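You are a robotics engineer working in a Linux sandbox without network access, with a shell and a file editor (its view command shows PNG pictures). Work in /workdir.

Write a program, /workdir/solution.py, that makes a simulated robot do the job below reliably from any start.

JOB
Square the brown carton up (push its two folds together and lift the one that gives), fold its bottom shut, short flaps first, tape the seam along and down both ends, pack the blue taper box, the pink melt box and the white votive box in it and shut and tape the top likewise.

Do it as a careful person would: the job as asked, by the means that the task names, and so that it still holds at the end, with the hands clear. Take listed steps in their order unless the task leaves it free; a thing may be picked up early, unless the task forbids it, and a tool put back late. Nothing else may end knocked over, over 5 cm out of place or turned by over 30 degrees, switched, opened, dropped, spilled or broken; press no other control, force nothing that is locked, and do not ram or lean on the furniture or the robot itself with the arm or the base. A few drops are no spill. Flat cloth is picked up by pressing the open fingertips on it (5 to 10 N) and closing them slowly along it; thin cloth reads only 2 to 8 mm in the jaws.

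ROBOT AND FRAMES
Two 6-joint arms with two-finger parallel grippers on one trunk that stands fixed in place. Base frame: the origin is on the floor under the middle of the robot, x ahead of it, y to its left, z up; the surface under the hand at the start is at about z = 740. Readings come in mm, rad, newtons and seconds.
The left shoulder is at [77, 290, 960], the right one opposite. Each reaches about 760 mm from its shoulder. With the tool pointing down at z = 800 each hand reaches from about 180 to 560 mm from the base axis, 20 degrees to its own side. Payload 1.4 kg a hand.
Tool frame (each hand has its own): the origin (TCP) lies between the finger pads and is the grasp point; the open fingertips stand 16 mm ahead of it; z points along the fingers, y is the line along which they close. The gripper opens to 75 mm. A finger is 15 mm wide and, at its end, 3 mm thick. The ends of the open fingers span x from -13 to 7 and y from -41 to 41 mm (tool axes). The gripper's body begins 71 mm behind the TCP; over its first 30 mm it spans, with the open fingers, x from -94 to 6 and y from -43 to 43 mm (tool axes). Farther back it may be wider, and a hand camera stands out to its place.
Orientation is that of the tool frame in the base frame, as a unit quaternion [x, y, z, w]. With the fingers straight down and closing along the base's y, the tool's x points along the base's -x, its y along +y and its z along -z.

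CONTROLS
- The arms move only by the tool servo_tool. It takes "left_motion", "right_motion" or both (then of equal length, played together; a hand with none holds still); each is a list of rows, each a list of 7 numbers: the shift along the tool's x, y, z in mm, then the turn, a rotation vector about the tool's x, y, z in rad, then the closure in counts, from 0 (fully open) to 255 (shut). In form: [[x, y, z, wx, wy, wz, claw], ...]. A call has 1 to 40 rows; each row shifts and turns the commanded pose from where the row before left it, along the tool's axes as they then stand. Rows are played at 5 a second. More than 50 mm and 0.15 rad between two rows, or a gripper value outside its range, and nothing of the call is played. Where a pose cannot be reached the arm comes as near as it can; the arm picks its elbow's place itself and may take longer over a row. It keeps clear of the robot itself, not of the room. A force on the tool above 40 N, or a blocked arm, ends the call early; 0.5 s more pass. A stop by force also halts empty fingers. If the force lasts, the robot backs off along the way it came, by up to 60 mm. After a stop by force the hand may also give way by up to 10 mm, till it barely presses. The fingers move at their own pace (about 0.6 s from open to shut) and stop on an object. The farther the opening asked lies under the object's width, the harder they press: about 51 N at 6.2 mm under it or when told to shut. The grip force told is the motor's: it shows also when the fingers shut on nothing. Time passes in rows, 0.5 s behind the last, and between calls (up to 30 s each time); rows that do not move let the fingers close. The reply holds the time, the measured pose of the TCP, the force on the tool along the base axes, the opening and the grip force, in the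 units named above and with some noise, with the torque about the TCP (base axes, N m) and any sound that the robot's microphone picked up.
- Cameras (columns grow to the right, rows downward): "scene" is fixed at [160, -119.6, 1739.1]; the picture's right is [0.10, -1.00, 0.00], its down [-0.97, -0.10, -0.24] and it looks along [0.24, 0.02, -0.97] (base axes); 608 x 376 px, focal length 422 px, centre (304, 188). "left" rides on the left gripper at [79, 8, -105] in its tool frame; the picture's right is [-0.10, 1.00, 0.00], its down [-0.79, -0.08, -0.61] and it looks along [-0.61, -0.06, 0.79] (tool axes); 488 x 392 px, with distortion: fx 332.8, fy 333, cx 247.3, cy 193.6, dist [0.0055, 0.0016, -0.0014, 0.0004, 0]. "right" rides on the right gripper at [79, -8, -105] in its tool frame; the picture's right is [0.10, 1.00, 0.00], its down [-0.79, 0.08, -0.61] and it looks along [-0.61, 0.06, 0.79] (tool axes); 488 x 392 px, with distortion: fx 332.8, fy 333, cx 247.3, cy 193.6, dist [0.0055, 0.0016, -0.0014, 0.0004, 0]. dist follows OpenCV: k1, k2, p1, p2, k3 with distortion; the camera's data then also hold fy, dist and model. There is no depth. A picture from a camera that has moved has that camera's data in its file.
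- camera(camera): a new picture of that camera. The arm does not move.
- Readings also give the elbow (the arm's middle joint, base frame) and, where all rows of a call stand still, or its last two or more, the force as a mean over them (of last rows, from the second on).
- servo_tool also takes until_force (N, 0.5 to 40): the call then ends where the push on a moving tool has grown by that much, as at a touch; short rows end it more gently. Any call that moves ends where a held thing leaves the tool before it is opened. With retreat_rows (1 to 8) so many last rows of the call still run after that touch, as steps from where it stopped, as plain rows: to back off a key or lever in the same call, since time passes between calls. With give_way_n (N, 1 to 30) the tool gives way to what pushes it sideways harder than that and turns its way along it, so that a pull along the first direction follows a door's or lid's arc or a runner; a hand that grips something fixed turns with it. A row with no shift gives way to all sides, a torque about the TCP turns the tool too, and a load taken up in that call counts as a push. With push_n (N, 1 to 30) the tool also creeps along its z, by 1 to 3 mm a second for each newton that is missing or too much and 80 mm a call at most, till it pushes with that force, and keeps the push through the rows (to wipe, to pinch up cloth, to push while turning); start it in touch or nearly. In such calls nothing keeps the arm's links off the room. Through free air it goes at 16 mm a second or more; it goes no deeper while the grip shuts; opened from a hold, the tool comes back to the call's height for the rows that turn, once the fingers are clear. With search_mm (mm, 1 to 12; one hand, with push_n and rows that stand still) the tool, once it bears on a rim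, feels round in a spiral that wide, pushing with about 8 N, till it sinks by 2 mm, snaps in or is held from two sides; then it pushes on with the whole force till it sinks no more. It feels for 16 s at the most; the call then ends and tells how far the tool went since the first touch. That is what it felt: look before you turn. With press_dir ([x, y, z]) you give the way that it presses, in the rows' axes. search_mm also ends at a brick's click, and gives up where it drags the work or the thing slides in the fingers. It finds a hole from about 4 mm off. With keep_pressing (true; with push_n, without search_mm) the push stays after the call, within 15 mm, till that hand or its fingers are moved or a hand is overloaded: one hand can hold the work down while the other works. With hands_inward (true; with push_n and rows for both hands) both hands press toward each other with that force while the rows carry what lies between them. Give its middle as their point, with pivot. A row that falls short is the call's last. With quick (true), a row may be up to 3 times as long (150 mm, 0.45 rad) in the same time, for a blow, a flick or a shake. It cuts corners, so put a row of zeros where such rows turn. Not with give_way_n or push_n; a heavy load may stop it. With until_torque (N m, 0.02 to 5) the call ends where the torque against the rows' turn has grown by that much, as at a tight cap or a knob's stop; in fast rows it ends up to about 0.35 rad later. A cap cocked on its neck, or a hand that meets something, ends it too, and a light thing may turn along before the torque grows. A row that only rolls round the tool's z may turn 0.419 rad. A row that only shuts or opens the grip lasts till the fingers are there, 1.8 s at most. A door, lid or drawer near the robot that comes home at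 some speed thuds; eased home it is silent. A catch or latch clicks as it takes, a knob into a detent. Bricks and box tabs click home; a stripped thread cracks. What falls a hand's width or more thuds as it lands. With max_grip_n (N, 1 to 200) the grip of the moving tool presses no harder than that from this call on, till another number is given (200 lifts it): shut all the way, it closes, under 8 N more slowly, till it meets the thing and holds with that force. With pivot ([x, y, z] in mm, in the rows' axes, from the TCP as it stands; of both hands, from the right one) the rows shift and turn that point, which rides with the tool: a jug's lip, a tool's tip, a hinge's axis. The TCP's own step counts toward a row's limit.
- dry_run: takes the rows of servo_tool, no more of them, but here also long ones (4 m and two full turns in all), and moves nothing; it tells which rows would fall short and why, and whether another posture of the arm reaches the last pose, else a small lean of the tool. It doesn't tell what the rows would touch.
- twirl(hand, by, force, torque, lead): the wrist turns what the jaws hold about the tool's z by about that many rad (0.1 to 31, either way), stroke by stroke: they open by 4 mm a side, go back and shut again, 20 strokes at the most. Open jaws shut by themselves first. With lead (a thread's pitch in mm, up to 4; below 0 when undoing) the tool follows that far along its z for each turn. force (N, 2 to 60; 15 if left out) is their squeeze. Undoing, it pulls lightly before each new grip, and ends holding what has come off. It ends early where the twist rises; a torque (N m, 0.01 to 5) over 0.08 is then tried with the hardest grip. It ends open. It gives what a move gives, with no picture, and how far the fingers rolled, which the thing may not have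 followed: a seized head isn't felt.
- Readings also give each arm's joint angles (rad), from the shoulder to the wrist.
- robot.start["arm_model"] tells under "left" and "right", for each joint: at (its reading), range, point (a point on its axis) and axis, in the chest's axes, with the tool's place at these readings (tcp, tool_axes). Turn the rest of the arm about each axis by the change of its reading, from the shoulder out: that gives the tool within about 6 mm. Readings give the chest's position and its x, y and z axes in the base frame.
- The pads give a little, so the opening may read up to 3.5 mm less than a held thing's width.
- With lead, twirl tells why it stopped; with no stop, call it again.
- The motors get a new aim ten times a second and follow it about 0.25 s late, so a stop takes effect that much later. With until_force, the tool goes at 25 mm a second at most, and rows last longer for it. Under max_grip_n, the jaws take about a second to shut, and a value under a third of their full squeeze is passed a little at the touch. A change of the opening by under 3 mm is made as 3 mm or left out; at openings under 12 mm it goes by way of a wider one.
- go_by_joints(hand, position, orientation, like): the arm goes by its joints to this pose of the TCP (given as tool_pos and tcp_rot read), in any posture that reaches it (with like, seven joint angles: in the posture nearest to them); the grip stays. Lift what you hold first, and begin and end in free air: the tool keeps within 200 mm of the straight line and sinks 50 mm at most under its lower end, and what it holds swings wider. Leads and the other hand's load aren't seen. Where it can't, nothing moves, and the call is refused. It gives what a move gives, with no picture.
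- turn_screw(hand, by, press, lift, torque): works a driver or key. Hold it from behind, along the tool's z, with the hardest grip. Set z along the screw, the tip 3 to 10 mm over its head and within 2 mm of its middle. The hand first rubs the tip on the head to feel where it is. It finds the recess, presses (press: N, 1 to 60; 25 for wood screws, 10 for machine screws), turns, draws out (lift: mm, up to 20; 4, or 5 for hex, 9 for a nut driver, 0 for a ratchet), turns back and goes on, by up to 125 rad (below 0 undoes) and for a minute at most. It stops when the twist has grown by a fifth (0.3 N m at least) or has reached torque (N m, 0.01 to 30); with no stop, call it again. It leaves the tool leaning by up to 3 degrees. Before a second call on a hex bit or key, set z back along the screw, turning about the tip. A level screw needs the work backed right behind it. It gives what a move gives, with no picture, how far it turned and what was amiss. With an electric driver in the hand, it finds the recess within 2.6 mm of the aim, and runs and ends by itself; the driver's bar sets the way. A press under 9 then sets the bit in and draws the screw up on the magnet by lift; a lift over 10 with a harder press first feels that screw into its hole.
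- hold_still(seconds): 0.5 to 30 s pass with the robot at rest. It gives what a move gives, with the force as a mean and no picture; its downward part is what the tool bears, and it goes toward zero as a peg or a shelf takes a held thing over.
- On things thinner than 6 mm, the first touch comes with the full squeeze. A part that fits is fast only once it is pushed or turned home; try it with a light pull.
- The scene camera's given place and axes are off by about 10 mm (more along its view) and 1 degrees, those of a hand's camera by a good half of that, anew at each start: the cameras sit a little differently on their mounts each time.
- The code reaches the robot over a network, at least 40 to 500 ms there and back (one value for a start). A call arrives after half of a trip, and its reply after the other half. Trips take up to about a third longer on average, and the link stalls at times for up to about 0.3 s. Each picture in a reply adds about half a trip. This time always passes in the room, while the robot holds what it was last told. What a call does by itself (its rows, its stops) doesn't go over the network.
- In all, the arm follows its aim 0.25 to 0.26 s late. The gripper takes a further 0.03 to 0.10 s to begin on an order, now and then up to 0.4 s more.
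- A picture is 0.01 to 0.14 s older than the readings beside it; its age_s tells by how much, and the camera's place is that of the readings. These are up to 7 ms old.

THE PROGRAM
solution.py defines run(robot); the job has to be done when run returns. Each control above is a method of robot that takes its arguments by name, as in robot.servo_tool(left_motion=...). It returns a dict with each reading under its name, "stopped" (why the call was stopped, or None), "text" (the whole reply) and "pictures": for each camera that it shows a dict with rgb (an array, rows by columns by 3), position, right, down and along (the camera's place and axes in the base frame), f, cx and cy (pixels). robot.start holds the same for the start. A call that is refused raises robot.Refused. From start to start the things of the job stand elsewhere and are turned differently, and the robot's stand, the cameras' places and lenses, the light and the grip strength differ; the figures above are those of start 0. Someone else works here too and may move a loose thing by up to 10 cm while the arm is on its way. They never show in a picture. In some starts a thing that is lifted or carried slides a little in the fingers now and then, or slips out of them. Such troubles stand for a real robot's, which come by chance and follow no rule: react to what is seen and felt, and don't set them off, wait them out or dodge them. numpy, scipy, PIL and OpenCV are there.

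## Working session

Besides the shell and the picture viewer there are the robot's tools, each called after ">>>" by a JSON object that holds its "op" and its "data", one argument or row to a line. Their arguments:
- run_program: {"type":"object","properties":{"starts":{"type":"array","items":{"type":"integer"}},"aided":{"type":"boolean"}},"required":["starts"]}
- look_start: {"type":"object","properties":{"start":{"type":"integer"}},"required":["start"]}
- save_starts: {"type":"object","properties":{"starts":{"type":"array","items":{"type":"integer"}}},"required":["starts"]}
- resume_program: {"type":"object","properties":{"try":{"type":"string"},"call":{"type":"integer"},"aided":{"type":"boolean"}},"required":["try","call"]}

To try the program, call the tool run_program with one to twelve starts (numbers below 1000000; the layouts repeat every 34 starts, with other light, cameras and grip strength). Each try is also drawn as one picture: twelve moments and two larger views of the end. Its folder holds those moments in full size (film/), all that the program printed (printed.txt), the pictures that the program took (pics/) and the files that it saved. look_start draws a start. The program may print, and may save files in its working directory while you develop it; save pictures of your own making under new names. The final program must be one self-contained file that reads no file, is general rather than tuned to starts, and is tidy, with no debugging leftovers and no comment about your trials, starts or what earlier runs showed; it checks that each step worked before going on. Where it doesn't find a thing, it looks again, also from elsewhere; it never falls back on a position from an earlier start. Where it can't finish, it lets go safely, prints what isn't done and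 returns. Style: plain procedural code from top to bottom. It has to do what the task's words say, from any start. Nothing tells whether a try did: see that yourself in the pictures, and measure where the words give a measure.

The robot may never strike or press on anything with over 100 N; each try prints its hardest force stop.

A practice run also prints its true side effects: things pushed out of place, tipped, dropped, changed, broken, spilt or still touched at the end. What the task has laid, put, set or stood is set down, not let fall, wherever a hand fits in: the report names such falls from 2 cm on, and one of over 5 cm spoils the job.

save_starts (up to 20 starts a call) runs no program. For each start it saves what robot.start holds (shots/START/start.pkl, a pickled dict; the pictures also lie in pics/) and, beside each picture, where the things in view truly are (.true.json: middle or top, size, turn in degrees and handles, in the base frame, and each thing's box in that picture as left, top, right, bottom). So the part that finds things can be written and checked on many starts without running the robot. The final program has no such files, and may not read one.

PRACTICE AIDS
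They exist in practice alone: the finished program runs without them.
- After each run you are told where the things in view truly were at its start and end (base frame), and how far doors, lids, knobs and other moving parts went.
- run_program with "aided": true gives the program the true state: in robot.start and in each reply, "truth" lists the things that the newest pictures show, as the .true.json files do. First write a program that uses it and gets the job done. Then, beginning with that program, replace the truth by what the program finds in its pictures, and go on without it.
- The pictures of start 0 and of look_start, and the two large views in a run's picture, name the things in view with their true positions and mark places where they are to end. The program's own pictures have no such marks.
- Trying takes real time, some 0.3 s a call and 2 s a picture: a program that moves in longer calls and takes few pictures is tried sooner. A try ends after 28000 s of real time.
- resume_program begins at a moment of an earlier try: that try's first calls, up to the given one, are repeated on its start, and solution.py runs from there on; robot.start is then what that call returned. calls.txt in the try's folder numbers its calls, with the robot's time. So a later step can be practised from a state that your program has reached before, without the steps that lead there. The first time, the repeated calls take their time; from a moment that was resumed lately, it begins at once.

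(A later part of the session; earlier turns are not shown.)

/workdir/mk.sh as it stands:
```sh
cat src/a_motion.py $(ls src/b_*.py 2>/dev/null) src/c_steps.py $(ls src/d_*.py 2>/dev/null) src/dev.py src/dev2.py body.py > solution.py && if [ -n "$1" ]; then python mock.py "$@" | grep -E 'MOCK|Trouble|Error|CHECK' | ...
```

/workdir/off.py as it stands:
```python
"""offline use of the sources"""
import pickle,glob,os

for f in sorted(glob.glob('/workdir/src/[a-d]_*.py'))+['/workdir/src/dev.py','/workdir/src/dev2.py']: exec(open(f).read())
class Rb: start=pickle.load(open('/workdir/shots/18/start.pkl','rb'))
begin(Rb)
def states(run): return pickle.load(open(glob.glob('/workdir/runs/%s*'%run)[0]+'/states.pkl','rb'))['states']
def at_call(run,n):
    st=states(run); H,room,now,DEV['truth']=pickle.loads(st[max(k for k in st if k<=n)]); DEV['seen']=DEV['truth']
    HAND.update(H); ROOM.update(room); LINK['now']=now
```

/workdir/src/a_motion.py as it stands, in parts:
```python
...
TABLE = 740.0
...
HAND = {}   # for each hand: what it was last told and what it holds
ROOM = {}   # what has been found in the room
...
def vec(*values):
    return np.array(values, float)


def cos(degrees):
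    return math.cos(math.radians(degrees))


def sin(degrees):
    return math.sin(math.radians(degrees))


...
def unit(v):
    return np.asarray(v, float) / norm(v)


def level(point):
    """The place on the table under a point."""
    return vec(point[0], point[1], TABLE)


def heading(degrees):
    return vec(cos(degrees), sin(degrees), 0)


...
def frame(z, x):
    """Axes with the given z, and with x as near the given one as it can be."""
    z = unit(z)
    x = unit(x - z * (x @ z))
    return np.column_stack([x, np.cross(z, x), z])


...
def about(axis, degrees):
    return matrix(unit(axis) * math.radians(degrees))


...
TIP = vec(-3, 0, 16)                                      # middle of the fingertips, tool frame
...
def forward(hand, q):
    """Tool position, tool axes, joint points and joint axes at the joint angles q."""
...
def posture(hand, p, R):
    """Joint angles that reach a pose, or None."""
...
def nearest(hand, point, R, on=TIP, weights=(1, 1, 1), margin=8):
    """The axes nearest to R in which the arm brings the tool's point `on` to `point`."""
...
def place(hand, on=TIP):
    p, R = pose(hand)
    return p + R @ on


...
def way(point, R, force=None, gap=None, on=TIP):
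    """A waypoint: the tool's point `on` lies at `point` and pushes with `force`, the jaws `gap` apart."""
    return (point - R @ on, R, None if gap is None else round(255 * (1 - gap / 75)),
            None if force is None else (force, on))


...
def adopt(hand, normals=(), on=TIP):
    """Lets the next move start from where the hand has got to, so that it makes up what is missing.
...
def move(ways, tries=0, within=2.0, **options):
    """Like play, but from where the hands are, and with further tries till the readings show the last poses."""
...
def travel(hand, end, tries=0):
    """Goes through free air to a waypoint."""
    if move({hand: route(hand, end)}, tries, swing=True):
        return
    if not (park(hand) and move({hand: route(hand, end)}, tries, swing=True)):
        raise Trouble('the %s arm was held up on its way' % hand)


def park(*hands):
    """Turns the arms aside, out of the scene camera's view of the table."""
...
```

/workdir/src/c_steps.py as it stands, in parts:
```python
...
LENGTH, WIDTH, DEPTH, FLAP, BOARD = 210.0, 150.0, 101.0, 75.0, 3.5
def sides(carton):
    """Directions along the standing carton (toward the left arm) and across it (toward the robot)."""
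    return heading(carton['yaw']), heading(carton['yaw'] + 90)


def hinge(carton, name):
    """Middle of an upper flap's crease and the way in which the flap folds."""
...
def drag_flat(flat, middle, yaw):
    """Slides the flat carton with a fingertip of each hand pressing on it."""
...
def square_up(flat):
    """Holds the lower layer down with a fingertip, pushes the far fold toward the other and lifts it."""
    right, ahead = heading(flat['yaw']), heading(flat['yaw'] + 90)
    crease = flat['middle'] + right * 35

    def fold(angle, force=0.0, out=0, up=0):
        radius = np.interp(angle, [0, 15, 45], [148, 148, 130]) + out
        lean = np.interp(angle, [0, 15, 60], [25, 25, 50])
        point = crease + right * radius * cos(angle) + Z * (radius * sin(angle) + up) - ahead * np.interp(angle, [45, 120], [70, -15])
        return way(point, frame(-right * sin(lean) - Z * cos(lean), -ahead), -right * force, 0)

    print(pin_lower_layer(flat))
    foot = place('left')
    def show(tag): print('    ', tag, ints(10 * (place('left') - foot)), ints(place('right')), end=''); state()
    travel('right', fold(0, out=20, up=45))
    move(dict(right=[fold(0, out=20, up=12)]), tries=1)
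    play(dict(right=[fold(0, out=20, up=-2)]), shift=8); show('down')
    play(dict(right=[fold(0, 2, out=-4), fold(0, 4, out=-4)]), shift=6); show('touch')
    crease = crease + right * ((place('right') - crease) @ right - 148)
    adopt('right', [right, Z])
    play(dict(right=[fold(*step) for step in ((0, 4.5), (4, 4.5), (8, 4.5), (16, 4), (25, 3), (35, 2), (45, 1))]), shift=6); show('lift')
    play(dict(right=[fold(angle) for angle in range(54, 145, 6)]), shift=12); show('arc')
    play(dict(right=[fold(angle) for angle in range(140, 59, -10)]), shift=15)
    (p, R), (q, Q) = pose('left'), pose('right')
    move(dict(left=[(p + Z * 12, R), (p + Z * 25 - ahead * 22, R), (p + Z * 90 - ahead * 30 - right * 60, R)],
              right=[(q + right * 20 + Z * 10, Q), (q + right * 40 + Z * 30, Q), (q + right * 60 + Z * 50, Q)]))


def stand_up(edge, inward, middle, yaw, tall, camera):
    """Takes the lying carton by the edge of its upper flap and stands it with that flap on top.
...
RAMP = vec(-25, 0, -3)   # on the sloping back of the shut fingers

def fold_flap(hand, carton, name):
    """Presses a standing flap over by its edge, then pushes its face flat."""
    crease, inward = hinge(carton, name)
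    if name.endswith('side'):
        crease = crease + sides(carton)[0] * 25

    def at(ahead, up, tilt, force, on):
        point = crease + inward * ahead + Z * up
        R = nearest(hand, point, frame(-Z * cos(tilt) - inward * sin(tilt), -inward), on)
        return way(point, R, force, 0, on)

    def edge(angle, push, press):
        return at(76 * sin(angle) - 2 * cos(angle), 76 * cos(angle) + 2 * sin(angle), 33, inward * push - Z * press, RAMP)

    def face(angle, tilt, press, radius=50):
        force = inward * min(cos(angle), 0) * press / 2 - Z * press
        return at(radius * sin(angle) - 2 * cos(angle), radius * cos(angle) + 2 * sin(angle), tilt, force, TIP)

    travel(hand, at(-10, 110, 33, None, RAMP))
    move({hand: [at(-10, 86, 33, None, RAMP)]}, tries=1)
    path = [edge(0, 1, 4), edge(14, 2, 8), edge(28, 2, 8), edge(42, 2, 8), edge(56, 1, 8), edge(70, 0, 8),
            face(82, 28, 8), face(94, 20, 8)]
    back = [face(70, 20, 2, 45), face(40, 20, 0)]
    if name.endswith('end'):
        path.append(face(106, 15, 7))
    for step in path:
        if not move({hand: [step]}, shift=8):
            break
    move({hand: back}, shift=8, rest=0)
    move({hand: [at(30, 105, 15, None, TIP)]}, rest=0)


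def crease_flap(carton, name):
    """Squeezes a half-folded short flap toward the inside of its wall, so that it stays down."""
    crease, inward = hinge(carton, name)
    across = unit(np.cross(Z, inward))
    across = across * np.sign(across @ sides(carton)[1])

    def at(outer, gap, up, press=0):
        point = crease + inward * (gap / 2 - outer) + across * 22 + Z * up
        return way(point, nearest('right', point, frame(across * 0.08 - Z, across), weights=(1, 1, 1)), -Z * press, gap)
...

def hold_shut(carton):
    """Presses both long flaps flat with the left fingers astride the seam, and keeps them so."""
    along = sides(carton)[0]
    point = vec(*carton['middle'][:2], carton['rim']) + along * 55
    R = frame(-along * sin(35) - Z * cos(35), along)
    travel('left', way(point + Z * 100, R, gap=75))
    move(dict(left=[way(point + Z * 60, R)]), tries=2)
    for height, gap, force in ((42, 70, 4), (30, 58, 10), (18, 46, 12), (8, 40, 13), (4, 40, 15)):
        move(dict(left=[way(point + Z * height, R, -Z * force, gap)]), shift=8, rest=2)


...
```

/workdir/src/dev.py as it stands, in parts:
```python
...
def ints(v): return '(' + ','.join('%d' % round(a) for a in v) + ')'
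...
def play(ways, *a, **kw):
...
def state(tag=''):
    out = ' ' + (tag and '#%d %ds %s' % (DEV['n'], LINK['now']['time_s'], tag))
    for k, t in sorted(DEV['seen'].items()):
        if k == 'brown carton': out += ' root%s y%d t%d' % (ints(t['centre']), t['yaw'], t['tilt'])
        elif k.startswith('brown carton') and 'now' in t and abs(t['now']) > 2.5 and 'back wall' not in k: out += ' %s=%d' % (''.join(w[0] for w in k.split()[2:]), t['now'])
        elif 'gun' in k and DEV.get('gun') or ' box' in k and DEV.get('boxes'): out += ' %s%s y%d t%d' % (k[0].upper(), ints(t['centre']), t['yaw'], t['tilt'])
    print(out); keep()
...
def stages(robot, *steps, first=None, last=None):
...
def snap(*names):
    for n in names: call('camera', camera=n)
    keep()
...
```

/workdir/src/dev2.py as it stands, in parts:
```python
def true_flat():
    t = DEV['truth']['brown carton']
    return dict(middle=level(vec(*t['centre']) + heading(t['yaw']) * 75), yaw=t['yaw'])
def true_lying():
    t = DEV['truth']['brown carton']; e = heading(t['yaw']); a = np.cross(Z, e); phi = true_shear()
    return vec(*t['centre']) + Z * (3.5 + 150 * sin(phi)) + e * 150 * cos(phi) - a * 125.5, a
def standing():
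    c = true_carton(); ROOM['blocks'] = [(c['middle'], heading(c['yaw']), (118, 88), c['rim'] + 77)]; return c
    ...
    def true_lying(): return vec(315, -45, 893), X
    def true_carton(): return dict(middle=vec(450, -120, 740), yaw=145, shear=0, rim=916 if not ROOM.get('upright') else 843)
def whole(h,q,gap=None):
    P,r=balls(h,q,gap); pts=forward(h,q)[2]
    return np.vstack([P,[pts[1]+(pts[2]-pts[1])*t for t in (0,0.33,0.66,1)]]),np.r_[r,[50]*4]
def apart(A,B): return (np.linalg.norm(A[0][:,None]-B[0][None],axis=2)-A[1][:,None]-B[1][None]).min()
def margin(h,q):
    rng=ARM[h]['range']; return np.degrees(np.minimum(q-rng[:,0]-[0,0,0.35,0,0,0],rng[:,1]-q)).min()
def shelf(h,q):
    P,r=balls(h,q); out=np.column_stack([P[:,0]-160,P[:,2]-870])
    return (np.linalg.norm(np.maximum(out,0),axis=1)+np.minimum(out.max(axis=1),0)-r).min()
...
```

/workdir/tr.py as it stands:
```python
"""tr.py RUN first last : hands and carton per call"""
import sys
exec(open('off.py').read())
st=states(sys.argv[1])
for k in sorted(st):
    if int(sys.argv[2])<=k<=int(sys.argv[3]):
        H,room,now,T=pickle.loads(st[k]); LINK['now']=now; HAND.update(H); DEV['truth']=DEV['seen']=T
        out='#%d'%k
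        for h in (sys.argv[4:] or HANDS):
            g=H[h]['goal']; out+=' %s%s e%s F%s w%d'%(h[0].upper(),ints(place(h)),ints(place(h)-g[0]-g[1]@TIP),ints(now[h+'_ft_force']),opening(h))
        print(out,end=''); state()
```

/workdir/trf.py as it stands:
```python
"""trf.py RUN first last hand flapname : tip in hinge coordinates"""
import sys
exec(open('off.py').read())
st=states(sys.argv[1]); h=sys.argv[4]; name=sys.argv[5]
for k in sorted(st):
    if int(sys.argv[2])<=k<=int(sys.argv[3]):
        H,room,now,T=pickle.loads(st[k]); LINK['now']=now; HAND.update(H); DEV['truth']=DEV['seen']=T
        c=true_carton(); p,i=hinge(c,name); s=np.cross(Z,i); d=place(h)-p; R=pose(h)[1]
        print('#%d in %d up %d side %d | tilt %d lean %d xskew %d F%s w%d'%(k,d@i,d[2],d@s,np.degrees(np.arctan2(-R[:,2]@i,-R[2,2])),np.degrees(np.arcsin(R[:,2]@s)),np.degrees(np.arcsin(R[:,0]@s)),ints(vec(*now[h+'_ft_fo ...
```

```bash
cd /workdir && python - <<'E'
s=open('src/c_steps.py').read()
a=s.index("def fold_flap(hand"); b=s.index("def hold_shut")
new='''def fold_flap(hand, carton, name):
    """Presses a standing flap over by its edge with the sloping back of the fingers, then flat with their tips."""
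    crease, inward = hinge(carton, name)
    short = name.endswith('end')
    if not short:
        crease = crease + sides(carton)[0] * 25

    def at(point, tilt, force=None, on=RAMP):
        return way(point, nearest(hand, point, frame(-Z * cos(tilt) - inward * sin(tilt), -inward), on), force, 0, on)

    def edge(angle):
        return crease + inward * (76 * sin(angle) - 2 * cos(angle)) + Z * (76 * cos(angle) + 2 * sin(angle))

    tilt = 39 if short else 33
    travel(hand, at(edge(0) - inward * 8 + Z * 34, tilt))
    move({hand: [at(edge(0) - inward * 8 + Z * 10, tilt)]}, tries=1)
    for angle, push, press in ((0, 1, 4), (14, 2, 8), (28, 2, 8), (42, 2, 8), (56, 1, 8), (70, 0, 9)):
        move({hand: [at(edge(angle), tilt, inward * push - Z * press)]}, shift=8)
    tip = level(place(hand)) + Z * (crease[2] - TABLE)
    for up, lean, press in ((8, 0, 10), (0, 5, 11), (-10, 12, 10), (-18, 18, 8))[:4 if short else 2]:
        adopt(hand, [Z])
        play({hand: [at(tip + Z * up, tilt - lean, -Z * press, TIP)]}, shift=8)
    move({hand: [at(tip + Z * 15 - inward * 5, 20, -Z * 2, TIP), at(tip + Z * 45 - inward * 12, 20, None, TIP),
                 at(tip + Z * 105 - inward * 15, 15, None, TIP)]}, shift=10, rest=0)


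def crease_flap(carton, name):
    """Squeezes a half-folded short flap toward the inside of its wall, so that it stays down."""
    crease, inward = hinge(carton, name)
    across = unit(np.cross(Z, inward))
    across = across * np.sign(across @ sides(carton)[1])

    def at(outer, gap, up, press=0):
        point = crease + inward * (gap / 2 - outer) + across * 22 + Z * up
        return way(point, nearest('right', point, frame(across * 0.08 - Z, across)), -Z * press, gap)

    travel('right', at(15, 58, 95))
    move(dict(right=[at(15, 58, 50)]), tries=1)
    for step in ((15, 58, 28, 2), (15, 58, 8, 6), (14, 57, -12, 7), (9, 50, -30, 6), (6, 44, -44, 4)):
        adopt('right', [Z])
        play(dict(right=[at(*step)]), shift=8)
    for gap in (34, 24):
        adopt('right', [Z])
        play(dict(right=[at(5, gap, -46, 3)]), rest=3, max_grip_n=25)
    move(dict(right=[at(6, 36, -44, 2), at(8, 44, -30, 1), at(10, 50, -10), at(12, 52, 30), at(12, 52, 100)]), shift=10, rest=0)


'''
s=s[:a]+new+s[b:]
s=s.replace("range(54, 145, 6)","range(54, 151, 6)").replace("range(140, 59, -10)","range(140, 59, -10)")
open('src/c_steps.py','w').write(s)
E
cat > body.py <<'E'
def body(robot):
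    CX = 430
    def s_drag():
        park(); snap('scene'); drag_flat(true_flat(), vec(470, -135, 740), -93); snap('scene')
    def s_square():
        square_up(true_flat() if not os.environ.get('MOCK') else dict(middle=vec(470,-135,740),yaw=-93))
        flat = true_flat(); ROOM['blocks'] = [(flat['middle'] + Y * 75, Y, (140, 130), 900)]
        park(); snap('scene')
    def s_stand():
        stand_up(*true_lying(), vec(CX, -100, 740), 125 + 90, 176, -1); snap('scene'); standing(); park(); snap('scene')
    def s_short():
        for name in ('near end', 'far end'):
            fold_flap('right', standing(), name); snap('right'); state(name)
            crease_flap(standing(), name); park(); snap('scene'); state('creased')
    def s_long():
        for name in ('far side', 'near side'):
            fold_flap('left', standing(), name); park(); snap('scene'); state(name)
    def s_hold():
        hold_shut(standing())
    stages(robot, s_drag, s_square, s_stand, s_short, s_long, s_hold)
E
sh mk.sh 18
```

```text
CHECK #109 apart 227 shelf 172 margin -8 fold_flap:603
CHECK #110 apart 233 shelf 169 margin -12 fold_flap:603
MOCK: out of reach left [460.5 -90.2 918.3] 4.406585176230637
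MOCK: out of reach left [459.8 -85.7 921.1] 4.332272433834512
MOCK: out of reach left [459.8 -85.7 921.1] 4.332272501482241
CHECK #111 apart 245 shelf 184 margin -3 fold_flap:604
MOCK: out of reach left [458.4 -78.9 941.1] 3.186129660217014
MOCK: out of reach left [459.6 -76.7 966.6] 3.2959058081031745
MOCK: out of reach left [462.  -76.4 991.9] 3.743890983900137
MOCK: out of reach left [ 463.3  -73.8 1012.4] 4.0257505922996675
MOCK: out of reach left [ 464.   -67.1 1014.2] 3.777024803724219
CHECK #112 apart 295 shelf 153 margin -4 park:427
CHECK #115 apart 238 shelf 160 margin -5 fold_flap:596
CHECK #116 apart 239 shelf 231 margin -2 fold_flap:597
CHECK #117 apart 242 shelf 230 margin -2 fold_flap:599
CHECK #118 apart 253 shelf 227 margin -1 fold_flap:599
CHECK #119 apart 269 shelf 234 margin -1 fold_flap:599
CHECK #120 apart 279 shelf 233 margin -2 fold_flap:599
CHECK #121 apart 292 shelf 236 margin 2 fold_flap:599
CHECK #122 apart 298 shelf 231 margin 0 fold_flap:599
CHECK #123 apart 305 shelf 225 margin 1 fold_flap:603
CHECK #124 apart 294 shelf 218 margin -6 fold_flap:603
CHECK #125 apart 247 shelf 222 margin -2 fold_flap:604
MOCK END, time 317
```

```bash
cd /workdir && sed -i "s/def true_carton(): return dict(middle=vec(450, -120, 740), yaw=145, shear=0/def true_carton(): return dict(middle=vec(*DEV.get('mc', (450, -120)), 740), yaw=DEV.get('me', 145), shear=0/" src/dev2.py && sed -i "s/    CX = 430/    CX = 420; DEV.update(mc=(CX, -85), me=125)/; s/vec(CX, -100, 740)/vec(CX, -85, 740)/" body.py && sh mk.sh 18
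```

```text
CHECK #8 apart 112 shelf 174 margin 1 drag_flat:476
CHECK #9 apart 118 shelf 173 margin 0 drag_flat:476
CHECK #10 apart 109 shelf 181 margin 0 drag_flat:476
MOCK END, time 321
```

>>> {"op": "run_program", "data": {
  "starts": [18,28,31],
  "aided": true
}}

```text
start 18: the program ran to its end; ended at 152 s after 54 calls; force stops 0; side effects: none; picture: runs/060_start18/film.png
truly, at the start (base frame, mm): brown carton middle [428.0, -55.0, 742.0], turned -90.0 degrees; blue taper box middle [398.0, 200.0, 753.0], turned 2.0 degrees; brown carton inside top [383.0, -55.0, 818.0], turned -90.0 degrees; pink melt box middle [396.0, 118.0, 757.0], turned 5.0 degrees; white votive box middle [628.0, 174.0, 760.0], turned -110.0 degrees; purple wax rosette middle [398.0, 336.0, 766.0], turned 132.0 degrees; teal wax rosette middle [458.0, 336.0, 766.0], turned -154.0 degrees; brown carton front bottom flap middle [339.0, -55.0, 742.0], turned to 0.0 degrees (shut 90.0, open 0.0); brown carton left bottom flap middle [343.0, -25.0, 748.0], turned to 0.0 degrees (shut 90.0, open 0.0); pink wax bloom middle [398.0, 394.0, 766.0], turned 95.0 degrees; brown carton back bottom flap middle [339.0, -205.0, 751.0], turned to 0.0 degrees (shut 90.0, open 0.0); plant board middle [458.0, 365.0, 750.0], turned -90.0 degrees; tall wax cactus middle [518.0, 365.0, 782.0], turned -117.0 degrees; brown carton left wall middle [428.0, -25.0, 748.0], turned to 2.0 degrees (shut 90.0, open 0.0); brown carton back wall middle [428.0, -205.0, 751.0], turned to 178.0 degrees (shut 90.0, open 0.0); brown carton left top flap middle [513.0, -25.0, 748.0], turned to 0.0 degrees (shut 90.0, open 0.0)
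truly, at the end (base frame, mm): brown carton middle [408.0, 202.0, 768.0], turned -52.0 degrees; blue taper box middle [343.0, 297.0, 753.0], turned -4.0 degrees; brown carton inside top [385.0, 160.0, 842.0], turned -52.0 degrees; pink melt box middle [306.0, 220.0, 757.0], turned 40.0 degrees; white votive box middle [648.0, 201.0, 760.0], turned -117.0 degrees; pink wax bloom middle [399.0, 402.0, 766.0], turned 92.0 degrees; green tape gun middle [462.0, -443.0, 769.0], turned 6.0 degrees; purple wax rosette middle [396.0, 344.0, 766.0], turned 129.0 degrees; concrete candle trough middle [478.0, 590.0, 763.0], turned -90.0 degrees
truly, parts that move: brown carton front bottom flap turns from 90 (shut) to 0 (open) degrees: 0 at the start, -0.7 to 0.4 on the way, -0.6 at the end; brown carton left bottom flap turns from 90 (shut) to 0 (open) degrees: 0 at the start, -2.8 to 1.4 on the way, 1.4 at the end; brown carton back bottom flap turns from 90 (shut) to 0 (open) degrees: 0 at the start, -2.2 to 0 on the way, -0.4 at the end; brown carton left wall turns from 90 (shut) to 0 (open) degrees: 2 at the start, 2 to 36.2 on the way, 22.3 at the end; brown carton back wall turns from 90 (shut) to 0 (open) degrees: 178 at the start, 143.8 to 178 on the way, 157.7 at the end; brown carton left top flap turns from 90 (shut) to 0 (open) degrees: 0 at the start, 0 to 0.2 on the way, 0.2 at the end; brown carton front top flap turns from 90 (shut) to 0 (open) degrees: 0 at the start, 0 to 0.6 on the way, 0.6 at the end; brown carton back top flap turns from 90 (shut) to 0 (open) degrees: 0 at the start, 0 to 0 on the way, 0 at the end
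 #1 1s == s_drag root(428,-55,742) y-90 t0
 #16 39s == s_square root(476,-59,742) y-94 t0
    table 733.881720701148 736.3438825611545
     at edge (117,-68,0)  root(476,-59,742) y-94 t0
     risen (-8,3,16)  root(476,-59,742) y-94 t0
     risen (-18,3,17)  root(476,-59,742) y-94 t0
     risen (-39,58,80)  root(477,-58,742) y-94 t0 lbf=-2
     in (-40,59,68)  root(477,-58,742) y-94 t0 lbf=-2
     pressed (-47,30,3)  root(477,-58,742) y-94 t0
    dz 2.80168018063182
     alone (-47,29,2)  root(477,-58,742) y-94 t0
True
     down (3,-1,1) (388,-330,744)  root(477,-59,742) y-94 t0
     touch (5,0,1) (388,-306,740)  root(477,-58,742) y-94 t0
     lift (50,56,0) (400,-267,825)  root(482,-48,742) y-92 t0 lw=36
     arc (137,175,-25) (509,-56,803)  root(409,168,762) y-51 t10 lw=33
 #40 115s == s_stand root(402,170,763) y-55 t11
 #46 130s pinched root(408,202,768) y-52 t15 lw=22
 #54 151s == s_short root(408,202,768) y-52 t15
route:388 <- travel:412 <- fold_flap:596 <- s_short:862 <- stages:786 <- body:869 <- run:801 Trouble('a pose is out of reach')

start 28: the program ran to its end; ended at 335 s after 147 calls; force stops 0; side effects: carton back bottom is still touched; carton front bottom is still touched; picture: runs/060_start28/film.png
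truly, at the start (base frame, mm): brown carton middle [408.0, -63.0, 742.0], turned -90.0 degrees; blue taper box middle [382.0, 196.0, 753.0], turned -5.0 degrees; brown carton inside top [363.0, -63.0, 818.0], turned -90.0 degrees; pink melt box middle [396.0, 113.0, 757.0], turned -6.0 degrees; white votive box middle [555.0, 207.0, 760.0], turned 157.0 degrees; brown carton front bottom flap middle [319.0, -64.0, 742.0], turned to 0.0 degrees (shut 90.0, open 0.0); brown carton left bottom flap middle [322.0, -33.0, 748.0], turned to 0.0 degrees (shut 90.0, open 0.0); brown carton left wall middle [407.0, -33.0, 748.0], turned to 2.0 degrees (shut 90.0, open 0.0); brown carton back bottom flap middle [319.0, -213.0, 751.0], turned to 0.0 degrees (shut 90.0, open 0.0); purple wax rosette middle [398.0, 336.0, 766.0], turned 132.0 degrees; brown carton back wall middle [408.0, -213.0, 751.0], turned to 178.0 degrees (shut 90.0, open 0.0); teal wax rosette middle [458.0, 336.0, 766.0], turned -154.0 degrees; pink wax bloom middle [398.0, 394.0, 766.0], turned 95.0 degrees; brown carton left top flap middle [492.0, -33.0, 748.0], turned to 0.0 degrees (shut 90.0, open 0.0); brown carton front top flap middle [496.0, -63.0, 742.0], turned to 0.0 degrees (shut 90.0, open 0.0); plant board middle [458.0, 365.0, 750.0], turned -90.0 degrees
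truly, at the end (base frame, mm): brown carton middle [480.0, -75.0, 866.0], turned 122.0 degrees; blue taper box middle [382.0, 196.0, 753.0], turned -5.0 degrees; pink melt box middle [393.0, 125.0, 757.0], turned 4.0 degrees; white votive box middle [555.0, 207.0, 760.0], turned 157.0 degrees; brown carton right bottom flap middle [378.0, -57.0, 913.0], turned to 90.0 degrees (shut 90.0, open 0.0); brown carton right wall middle [358.0, -24.0, 866.0], turned to 89.2 degrees (shut 90.0, open 0.0); brown carton front bottom flap middle [448.0, -95.0, 917.0], turned to 90.3 degrees (shut 90.0, open 0.0); brown carton back bottom flap middle [381.0, -134.0, 917.0], turned to 90.3 degrees (shut 90.0, open 0.0); brown carton back wall middle [349.0, -154.0, 866.0], turned to 90.8 degrees (shut 90.0, open 0.0); brown carton left bottom flap middle [451.0, -173.0, 913.0], turned to 90.0 degrees (shut 90.0, open 0.0); brown carton right top flap middle [358.0, -24.0, 781.0], turned to 0.1 degrees (shut 90.0, open 0.0); brown carton front top flap middle [480.0, -75.0, 778.0], turned to 1.2 degrees (shut 90.0, open 0.0); brown carton back top flap middle [350.0, -154.0, 778.0], turned to 1.2 degrees (shut 90.0, open 0.0); brown carton left wall middle [471.0, -205.0, 866.0], turned to 89.2 degrees (shut 90.0, open 0.0); brown carton left top flap middle [471.0, -205.0, 781.0], turned to 0.2 degrees (shut 90.0, open 0.0); purple wax rosette middle [398.0, 336.0, 766.0], turned 132.0 degrees
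truly, parts that move: brown carton front bottom flap turns from 90 (shut) to 0 (open) degrees: 0 at the start, -1.7 to 90.3 on the way, 90.3 at the end; brown carton left bottom flap turns from 90 (shut) to 0 (open) degrees: 0 at the start, -1.6 to 152.3 on the way, 90 at the end; brown carton left wall turns from 90 (shut) to 0 (open) degrees: 2 at the start, 2 to 135 on the way, 89.2 at the end; brown carton back bottom flap turns from 90 (shut) to 0 (open) degrees: 0 at the start, -16.2 to 90.3 on the way, 90.3 at the end; brown carton back wall turns from 90 (shut) to 0 (open) degrees: 178 at the start, 45 to 178 on the way, 90.8 at the end; brown carton left top flap turns from 90 (shut) to 0 (open) degrees: 0 at the start, 0 to 0.2 on the way, 0.2 at the end; brown carton front top flap turns from 90 (shut) to 0 (open) degrees: 0 at the start, -2 to 3.8 on the way, 1.2 at the end; brown carton back top flap turns from 90 (shut) to 0 (open) degrees: 0 at the start, -3.2 to 4.1 on the way, 1.2 at the end
 #1 1s == s_drag root(408,-63,742) y-90 t0
 #14 35s == s_square root(468,-59,742) y-92 t0
    table 744.508410526937 747.1785429191633
     at edge (-37,-44,4)  root(469,-59,742) y-93 t0
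     risen (48,50,77)  root(469,-59,742) y-93 t0
     in (42,56,45)  root(469,-59,742) y-93 t0
     pressed (46,22,4)  root(469,-59,742) y-93 t0
    dz 3.0238466962350685
     alone (47,23,5)  root(469,-59,742) y-93 t0
True
     down (8,-2,1) (391,-336,742)  root(470,-59,742) y-93 t0
     touch (10,-1,1) (391,-306,743)  root(470,-59,742) y-93 t0
     lift (57,45,-2) (400,-272,825)  root(475,-51,743) y-91 t2 lw=35
     arc (143,79,-2) (485,-60,831)  root(484,-35,742) y-86 t0 lw=135
 #37 106s == s_stand root(484,-35,742) y-86 t0
 #43 120s pinched root(475,-28,752) y-86 t7 bbf=-14 ftf=3 lw=81
 #51 139s == s_short root(498,-68,866) y126 t90
 #66 165s near end root(488,-53,866) y120 t90 bbf=-6 lw=87 rbf=73 rw=87
 #78 193s creased root(490,-44,866) y121 t90
 #93 220s far end root(497,-50,866) y120 t90 bbf=-6 lbf=60 lw=87 rbf=88 rw=87
 #106 246s creased root(505,-62,866) y120 t90
 #107 248s == s_long root(505,-62,866) y120 t90
 #122 285s far side root(478,-75,866) y122 t90
 #136 315s near side root(484,-74,866) y122 t90
 #137 316s == s_hold root(484,-74,866) y122 t90
 #147 335s == end root(480,-75,866) y122 t90 bbf=90 fbf=90 lbf=90 lw=89 rbf=90 rw=89

start 31: the program ran to its end; ended at 347 s after 148 calls; force stops 0; side effects: carton back bottom is still touched; carton front bottom is still touched; picture: runs/060_start31/film.png
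truly, at the start (base frame, mm): brown carton middle [337.0, -21.0, 742.0], turned -83.0 degrees; blue taper box middle [388.0, 248.0, 753.0], turned -7.0 degrees; brown carton inside top [293.0, -26.0, 818.0], turned -83.0 degrees; pink melt box middle [490.0, 130.0, 757.0], turned -2.0 degrees; white votive box middle [623.0, 120.0, 760.0], turned 107.0 degrees; purple wax rosette middle [398.0, 336.0, 766.0], turned 132.0 degrees; brown carton left bottom flap middle [249.0, -1.0, 748.0], turned to 0.0 degrees (shut 90.0, open 0.0); brown carton front bottom flap middle [249.0, -32.0, 742.0], turned to 0.0 degrees (shut 90.0, open 0.0); teal wax rosette middle [458.0, 336.0, 766.0], turned -154.0 degrees; brown carton left wall middle [333.0, 9.0, 748.0], turned to 2.0 degrees (shut 90.0, open 0.0); brown carton back bottom flap middle [268.0, -181.0, 751.0], turned to 0.0 degrees (shut 90.0, open 0.0); pink wax bloom middle [398.0, 394.0, 766.0], turned 95.0 degrees; brown carton back wall middle [356.0, -169.0, 751.0], turned to 178.0 degrees (shut 90.0, open 0.0); plant board middle [458.0, 365.0, 750.0], turned -90.0 degrees; tall wax cactus middle [518.0, 365.0, 782.0], turned -117.0 degrees; brown carton left top flap middle [418.0, 20.0, 748.0], turned to 0.0 degrees (shut 90.0, open 0.0)
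truly, at the end (base frame, mm): brown carton middle [465.0, -66.0, 866.0], turned 123.0 degrees; blue taper box middle [388.0, 248.0, 753.0], turned -7.0 degrees; pink melt box middle [490.0, 131.0, 757.0], turned -2.0 degrees; white votive box middle [623.0, 120.0, 760.0], turned 107.0 degrees; brown carton right bottom flap middle [360.0, -49.0, 913.0], turned to 90.0 degrees (shut 90.0, open 0.0); brown carton right wall middle [340.0, -16.0, 866.0], turned to 87.4 degrees (shut 90.0, open 0.0); brown carton back bottom flap middle [365.0, -124.0, 917.0], turned to 90.3 degrees (shut 90.0, open 0.0); brown carton front bottom flap middle [433.0, -87.0, 917.0], turned to 90.2 degrees (shut 90.0, open 0.0); brown carton back wall middle [333.0, -145.0, 866.0], turned to 92.6 degrees (shut 90.0, open 0.0); brown carton left bottom flap middle [438.0, -162.0, 913.0], turned to 90.1 degrees (shut 90.0, open 0.0); brown carton right top flap middle [340.0, -16.0, 781.0], turned to 0.0 degrees (shut 90.0, open 0.0); brown carton front top flap middle [464.0, -67.0, 778.0], turned to 1.2 degrees (shut 90.0, open 0.0); brown carton back top flap middle [333.0, -145.0, 778.0], turned to 1.3 degrees (shut 90.0, open 0.0); brown carton left wall middle [457.0, -195.0, 866.0], turned to 87.4 degrees (shut 90.0, open 0.0); brown carton left top flap middle [457.0, -195.0, 781.0], turned to 0.7 degrees (shut 90.0, open 0.0); purple wax rosette middle [398.0, 336.0, 766.0], turned 132.0 degrees
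truly, parts that move: brown carton left bottom flap turns from 90 (shut) to 0 (open) degrees: 0 at the start, -1.4 to 155.4 on the way, 90.1 at the end; brown carton front bottom flap turns from 90 (shut) to 0 (open) degrees: 0 at the start, -1.5 to 90.2 on the way, 90.2 at the end; brown carton left wall turns from 90 (shut) to 0 (open) degrees: 2 at the start, 2 to 135 on the way, 87.4 at the end; brown carton back bottom flap turns from 90 (shut) to 0 (open) degrees: 0 at the start, -17.4 to 90.3 on the way, 90.3 at the end; brown carton back wall turns from 90 (shut) to 0 (open) degrees: 178 at the start, 45 to 178 on the way, 92.6 at the end; brown carton left top flap turns from 90 (shut) to 0 (open) degrees: 0 at the start, 0 to 0.7 on the way, 0.7 at the end; brown carton front top flap turns from 90 (shut) to 0 (open) degrees: 0 at the start, -3.1 to 9.3 on the way, 1.2 at the end; brown carton back top flap turns from 90 (shut) to 0 (open) degrees: 0 at the start, -3.1 to 6 on the way, 1.3 at the end
 #1 1s == s_drag root(337,-21,742) y-83 t0
 #14 37s == s_square root(467,-57,742) y-91 t0
    table 741.2433964715358 744.0069037884683
     at edge (23,-74,9)  root(467,-57,742) y-91 t0
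     risen (27,-1,27)  root(467,-57,742) y-91 t0
     risen (0,-2,35)  root(467,-57,742) y-91 t0
     risen (-27,47,89)  root(468,-56,742) y-91 t0
     in (-33,53,70)  root(468,-56,742) y-91 t0
     pressed (-27,17,5)  root(468,-56,742) y-91 t0
    dz 3.2499088377431917
     alone (-27,15,6)  root(468,-56,742) y-91 t0
True
     down (4,-1,0) (393,-334,742)  root(468,-56,742) y-91 t0
     touch (5,1,0) (391,-307,739)  root(468,-56,742) y-91 t0
     lift (46,43,1) (402,-262,827)  root(473,-47,742) y-90 t0 lw=40
     arc (84,61,4) (484,-53,823)  root(477,-40,742) y-87 t0 lw=135
 #38 111s == s_stand root(477,-40,742) y-87 t0
 #44 125s pinched root(467,-33,749) y-86 t6 bbf=-17 ftf=4 lw=79
 #52 145s == s_short root(492,-74,866) y125 t90
   #62 the right forearm leant on something, up to 7 N
   #63 the right forearm leant on something, up to 10 N
   #64 the right forearm leant on something, up to 10 N
   #65 the right forearm leant on something, up to 6 N
 #67 172s near end root(460,-48,866) y122 t90 bbf=-6 lw=87 rbf=63 rw=87
 #80 202s creased root(462,-46,866) y122 t90
   #90 the right forearm leant on something, up to 4 N
   #91 the right forearm leant on something, up to 5 N
 #95 230s far end root(474,-57,866) y122 t90 bbf=-5 lbf=70 lw=87 rbf=87 rw=87
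 #108 257s creased root(481,-69,866) y122 t90
 #109 258s == s_long root(481,-69,866) y122 t90
 #124 296s far side root(451,-74,866) y125 t90 bbf=-6
 #138 327s near side root(463,-66,866) y123 t90
 #139 329s == s_hold root(463,-66,866) y123 t90
 #148 346s == end root(465,-66,866) y123 t90 bbf=90 fbf=90 lbf=90 lw=87 rbf=90 rw=87
```

```bash
cd /workdir; python trf.py 060_start31 54 66 right 'near end'; python trf.py 060_start31 82 94 right 'far end'; python tr.py 060_start18 30 38 | cut -c1-250
```

```text
#54 in -39 up 85 side 3 | tilt 38 lean 0 xskew 0 F(0,1,2) w0  root(492,-74,866) y125 t90 bbf=-3 lw=77 rw=77
#55 in -38 up 84 side 1 | tilt 39 lean 0 xskew 0 F(-1,4,1) w0  root(492,-74,866) y125 t90 bbf=-3 lw=77 rw=77
#56 in -26 up 69 side -2 | tilt 38 lean 0 xskew 0 F(-1,2,5) w0  root(492,-74,866) y125 t90 bbf=-3 lw=77 rw=77
#57 in -12 up 67 side -3 | tilt 38 lean -1 xskew 0 F(-2,-6,3) w0  root(492,-74,866) y125 t90 bbf=-3 lw=77 rbf=10 rw=77
#58 in -10 up 66 side -5 | tilt 38 lean 0 xskew -1 F(-3,-2,5) w0  root(502,-90,866) y124 t90 bbf=-3 lw=76 rbf=11 rw=76
#59 in 0 up 63 side -6 | tilt 40 lean -1 xskew -1 F(-2,-1,8) w0  root(502,-91,866) y124 t90 bbf=-3 lw=76 rbf=20 rw=76
#60 in 16 up 53 side -5 | tilt 40 lean 0 xskew -1 F(2,-1,11) w0  root(504,-90,866) y124 t90 bbf=-6 ftf=2 lw=76 rbf=34 rw=76
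#61 in 47 up 3 side -5 | tilt 35 lean -1 xskew 0 F(-1,1,6) w0  root(482,-80,866) y115 t90 bbf=-6 lw=87 rbf=82 rw=87
#62 in 47 up -14 side -6 | tilt 35 lean 4 xskew -1 F(-1,2,7) w0  root(490,-76,866) y113 t90 bbf=-6 ftf=5 lw=91 rbf=100 rw=91
#63 in 49 up -18 side -6 | tilt 33 lean 3 xskew 0 F(0,3,7) w0  root(489,-76,866) y113 t90 bbf=-6 ftf=4 lw=91 rbf=104 rw=91
#64 in 55 up -24 side -8 | tilt 28 lean 2 xskew 7 F(2,5,4) w0  root(473,-69,866) y116 t90 bbf=-6 lw=92 rbf=108 rw=92
#65 in 61 up -35 side -7 | tilt 22 lean 1 xskew 10 F(2,-1,0) w0  root(460,-48,866) y121 t90 bbf=-6 lw=92 rbf=115 rw=92
#66 in 61 up 115 side 2 | tilt 18 lean 5 xskew 7 F(0,0,-3) w0  root(460,-48,866) y122 t90 bbf=-6 lw=87 rbf=63 rw=87
#82 in -39 up 87 side -4 | tilt 39 lean 0 xskew 0 F(1,0,1) w0  root(462,-46,866) y122 t90 bbf=-6 lw=87 rbf=105 rw=87
#83 in -39 up 83 side 0 | tilt 38 lean 0 xskew 0 F(2,-2,1) w0  root(462,-46,866) y122 t90 bbf=-6 lw=87 rbf=105 rw=87
#84 in -32 up 76 side 1 | tilt 39 lean 0 xskew 0 F(-1,-2,8) w0  root(462,-46,866) y122 t90 bbf=-6 lw=87 rbf=105 rw=87
#85 in -9 up 70 side 1 | tilt 37 lean 0 xskew 0 F(-4,7,6) w0  root(462,-46,866) y122 t90 bbf=-6 lbf=18 lw=87 rbf=105 rw=87
#86 in 9 up 61 side 0 | tilt 38 lean -1 xskew 0 F(0,0,9) w0  root(462,-46,866) y122 t90 bbf=-6 lbf=35 lw=87 rbf=105 rw=87
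#87 in 22 up 51 side 1 | tilt 38 lean 0 xskew 0 F(-2,6,3) w0  root(462,-46,866) y122 t90 bbf=-5 lbf=48 lw=87 rbf=105 rw=87
#88 in 29 up 42 side 0 | tilt 38 lean 0 xskew 0 F(-1,3,5) w0  root(465,-44,866) y122 t90 bbf=-5 ftf=3 lbf=56 lw=87 rbf=103 rw=87
#89 in 41 up 17 side 2 | tilt 38 lean 0 xskew 0 F(0,-1,6) w0  root(465,-44,866) y122 t90 bbf=-5 ftf=3 lbf=76 lw=87 rbf=103 rw=87
#90 in 38 up 11 side 1 | tilt 39 lean 0 xskew 0 F(0,0,10) w0  root(465,-44,866) y122 t90 bbf=-5 ftf=3 lbf=83 lw=87 rbf=103 rw=87
#91 in 37 up -2 side 2 | tilt 34 lean 0 xskew 0 F(1,-3,7) w0  root(466,-44,866) y122 t90 bbf=-5 ftf=3 lbf=108 lw=87 rbf=92 rw=87
#92 in 45 up -15 side 3 | tilt 27 lean 0 xskew 0 F(2,-5,6) w0  root(465,-45,866) y122 t90 bbf=-5 lbf=121 lw=87 rbf=93 rw=87
#93 in 45 up -24 side 3 | tilt 20 lean 0 xskew 0 F(3,-5,5) w0  root(465,-45,866) y122 t90 bbf=-5 lbf=132 lw=87 rbf=92 rw=87
#94 in 41 up 119 side 6 | tilt 18 lean -9 xskew 0 F(1,0,-2) w0  root(474,-57,866) y122 t90 bbf=-5 lbf=70 lw=87 rbf=87 rw=87
#30 L(347,-55,737) e(-3,5,-3) F(-5,3,14) w0 R(390,-331,792) e(0,0,0) F(0,0,1) w0  root(477,-59,742) y-94 t0
#31 L(347,-55,737) e(-3,5,-3) F(-4,2,14) w0 R(386,-330,753) e(-1,2,1) F(1,0,2) w0  root(477,-59,742) y-94 t0
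#32 L(347,-55,737) e(-2,5,-3) F(-5,2,12) w0 R(388,-330,744) e(1,1,6) F(-1,0,6) w0  root(477,-59,742) y-94 t0
#33 L(347,-55,737) e(-2,5,-3) F(-4,3,13) w0 R(388,-306,740) e(0,2,0) F(3,-7,0) w0  root(477,-58,742) y-94 t0
#34 L(352,-50,737) e(2,10,-3) F(-3,2,12) w0 R(400,-267,825) e(8,-17,-7) F(1,-8,0) w0  root(482,-48,742) y-92 t0 lw=36
#35 L(360,-38,734) e(11,22,-6) F(0,3,10) w0 R(509,-56,803) e(18,-4,-2) F(0,-1,2) w0  root(409,168,762) y-51 t10 lw=33
#36 L(360,-38,734) e(0,0,0) F(0,3,11) w0 R(409,-221,846) e(0,0,0) F(3,-1,-2) w0  root(402,170,763) y-55 t11 lw=24
#37 L(333,13,831) e(0,0,0) F(1,-3,-1) w0 R(406,-280,898) e(0,0,0) F(-2,0,-2) w0  root(402,170,763) y-55 t11 lw=24
#38 L(158,581,1026) e(-4,1,0) F(2,0,-2) w0 R(161,-581,1031) e(-1,-1,5) F(2,-2,2) w0  root(402,170,763) y-55 t11 lw=24
```

View /workdir/runs/060_start31/film.png

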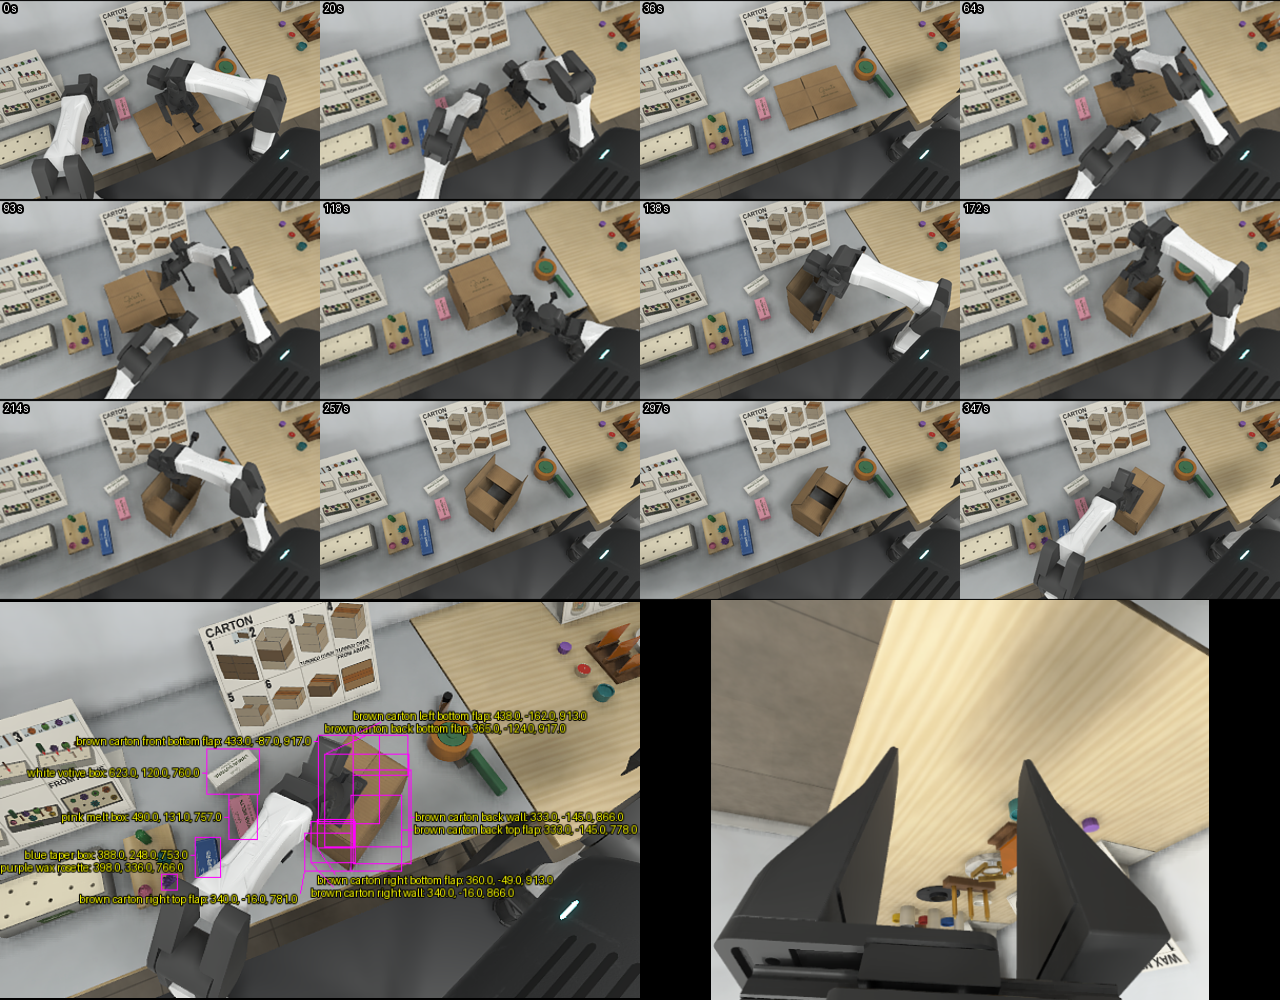

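```bash
cd /workdir && cat > t7.py <<'E'
exec(open('off.py').read())
for mid,yaw in (((470,-135),-93),((520,-135),-93),((470,-200),-93)):
  flat=dict(middle=vec(*mid,740),yaw=yaw)
  right, ahead = heading(flat['yaw']), heading(flat['yaw'] + 90)
  for tilt,d in ((30,3),(40,18)):
    pin = frame(right * sin(14) - Z * cos(tilt) + ahead * sin(tilt), ahead * 0.42 - right)
    edge = flat['middle'] - right * 65 - ahead * (DEPTH / 2 + FLAP-d)
    ql=posture('left',*way(edge+Z*3,pin)[:2])
    if ql is None: print('no pin'); continue
    HAND['left']['claw']=HAND['right']['claw']=255
    print(mid,tilt,'shelf %d margin %d'%(shelf('left',ql),margin('left',ql)), 'body', ints(forward('left',ql)[2][3]), ints(forward('left',ql)[2][4]))
    crease = flat['middle'] + right * 35
    for back,roll in ((50,0),(50,35),(25,0),(25,35),(0,0),(-15,0)):
        out=[]
        for angle in (45,70,90,110,130,150):
            lean=np.interp(angle,[0,15,60],[25,25,50])
            p=crease+right*135*cos(angle)+Z*135*sin(angle)-ahead*back
            R=frame(-right*sin(lean)-Z*cos(lean),-ahead)@about(Z,-roll*1)
            if (R[:,0]@right)<0: R=frame(-right*sin(lean)-Z*cos(lean),-ahead)@about(Z,roll)
            q=posture('right',*way(p,R)[:2])
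            out.append('  -  ' if q is None else '%d/%d'%(apart(whole('left',ql),whole('right',q)),margin('right',q)))
        print('   ',back,roll,out)
E
python t7.py
```

```text
(470, -135) 30 shelf 45 margin 59 body (230,-22,963) (263,-83,916)
    50 0 ['164/31', '139/32', '121/38', '84/38', '45/40', '24/41']
    50 35 ['164/32', '139/33', '121/38', '100/39', '76/40', '46/42']
    25 0 ['182/28', '159/29', '137/37', '96/38', '61/39', '43/40']
    25 35 ['182/29', '159/30', '140/37', '119/39', '97/40', '62/41']
    0 0 ['185/24', '180/25', '149/33', '111/38', '79/39', '64/40']
    -15 0 ['183/21', '179/23', '157/30', '121/38', '91/39', '77/40']
(470, -135) 40 shelf 30 margin 58 body (218,-15,939) (252,-82,900)
    50 0 ['162/31', '138/32', '121/38', '94/38', '55/40', '30/41']
    50 35 ['162/32', '138/33', '121/38', '99/39', '74/40', '46/42']
    25 0 ['179/28', '157/29', '140/37', '107/38', '72/39', '50/40']
    25 35 ['179/29', '157/30', '140/37', '118/39', '97/40', '62/41']
    0 0 ['188/24', '178/25', '159/33', '122/38', '90/39', '72/40']
    -15 0 ['186/21', '182/23', '168/30', '132/38', '102/39', '85/40']
(520, -135) 30 shelf 93 margin 54 body (276,-22,962) (316,-81,917)
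    50 0 ['164/25', '139/26', '121/33', '85/38', '45/39', '24/40']
    50 35 ['164/26', '139/27', '121/34', '100/39', '76/40', '46/41']
    25 0 ['182/20', '159/21', '137/28', '96/38', '60/39', '42/40']
    25 35 ['182/21', '159/22', '140/29', '119/38', '97/40', '62/41']
    0 0 ['196/13', '180/15', '149/22', '111/31', '78/39', '63/40']
    -15 0 ['187/7', '181/9', '157/17', '120/27', '90/31', '76/32']
(520, -135) 40 shelf 78 margin 52 body (263,-16,937) (304,-79,902)
    50 0 ['162/25', '138/26', '121/33', '95/38', '55/39', '30/40']
    50 35 ['162/26', '138/27', '121/34', '99/39', '74/40', '46/41']
    25 0 ['179/20', '157/21', '140/28', '107/38', '71/39', '50/40']
    25 35 ['179/21', '157/22', '140/29', '118/38', '97/40', '62/41']
    0 0 ['198/13', '178/15', '160/22', '122/31', '90/39', '71/40']
    -15 0 ['192/7', '186/9', '168/17', '132/27', '102/31', '84/32']
(470, -200) 30 shelf 45 margin 63 body (233,-87,963) (261,-150,915)
    50 0 ['148/20', '139/19', '121/27', '83/38', '45/38', '24/38']
    50 35 ['149/21', '139/19', '121/27', '99/38', '76/38', '46/39']
    25 0 ['143/17', '140/15', '136/23', '96/34', '61/38', '43/38']
    25 35 ['144/18', '142/16', '139/24', '119/35', '97/38', '62/39']
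    0 0 ['138/12', '135/11', '131/19', '111/30', '80/38', '64/38']
    -15 0 ['134/9', '131/8', '128/17', '121/27', '92/38', '78/38']
(470, -200) 40 shelf 30 margin 60 body (221,-81,940) (250,-148,899)
    50 0 ['146/20', '138/19', '121/27', '94/38', '55/38', '30/38']
    50 35 ['146/21', '138/19', '121/27', '99/38', '74/38', '46/39']
    25 0 ['146/17', '144/15', '140/23', '107/34', '72/38', '51/38']
    25 35 ['145/18', '144/16', '140/24', '118/35', '97/38', '62/39']
    0 0 ['141/12', '138/11', '135/19', '123/30', '91/38', '73/38']
    -15 0 ['137/9', '134/8', '131/17', '127/27', '103/38', '85/38']
```

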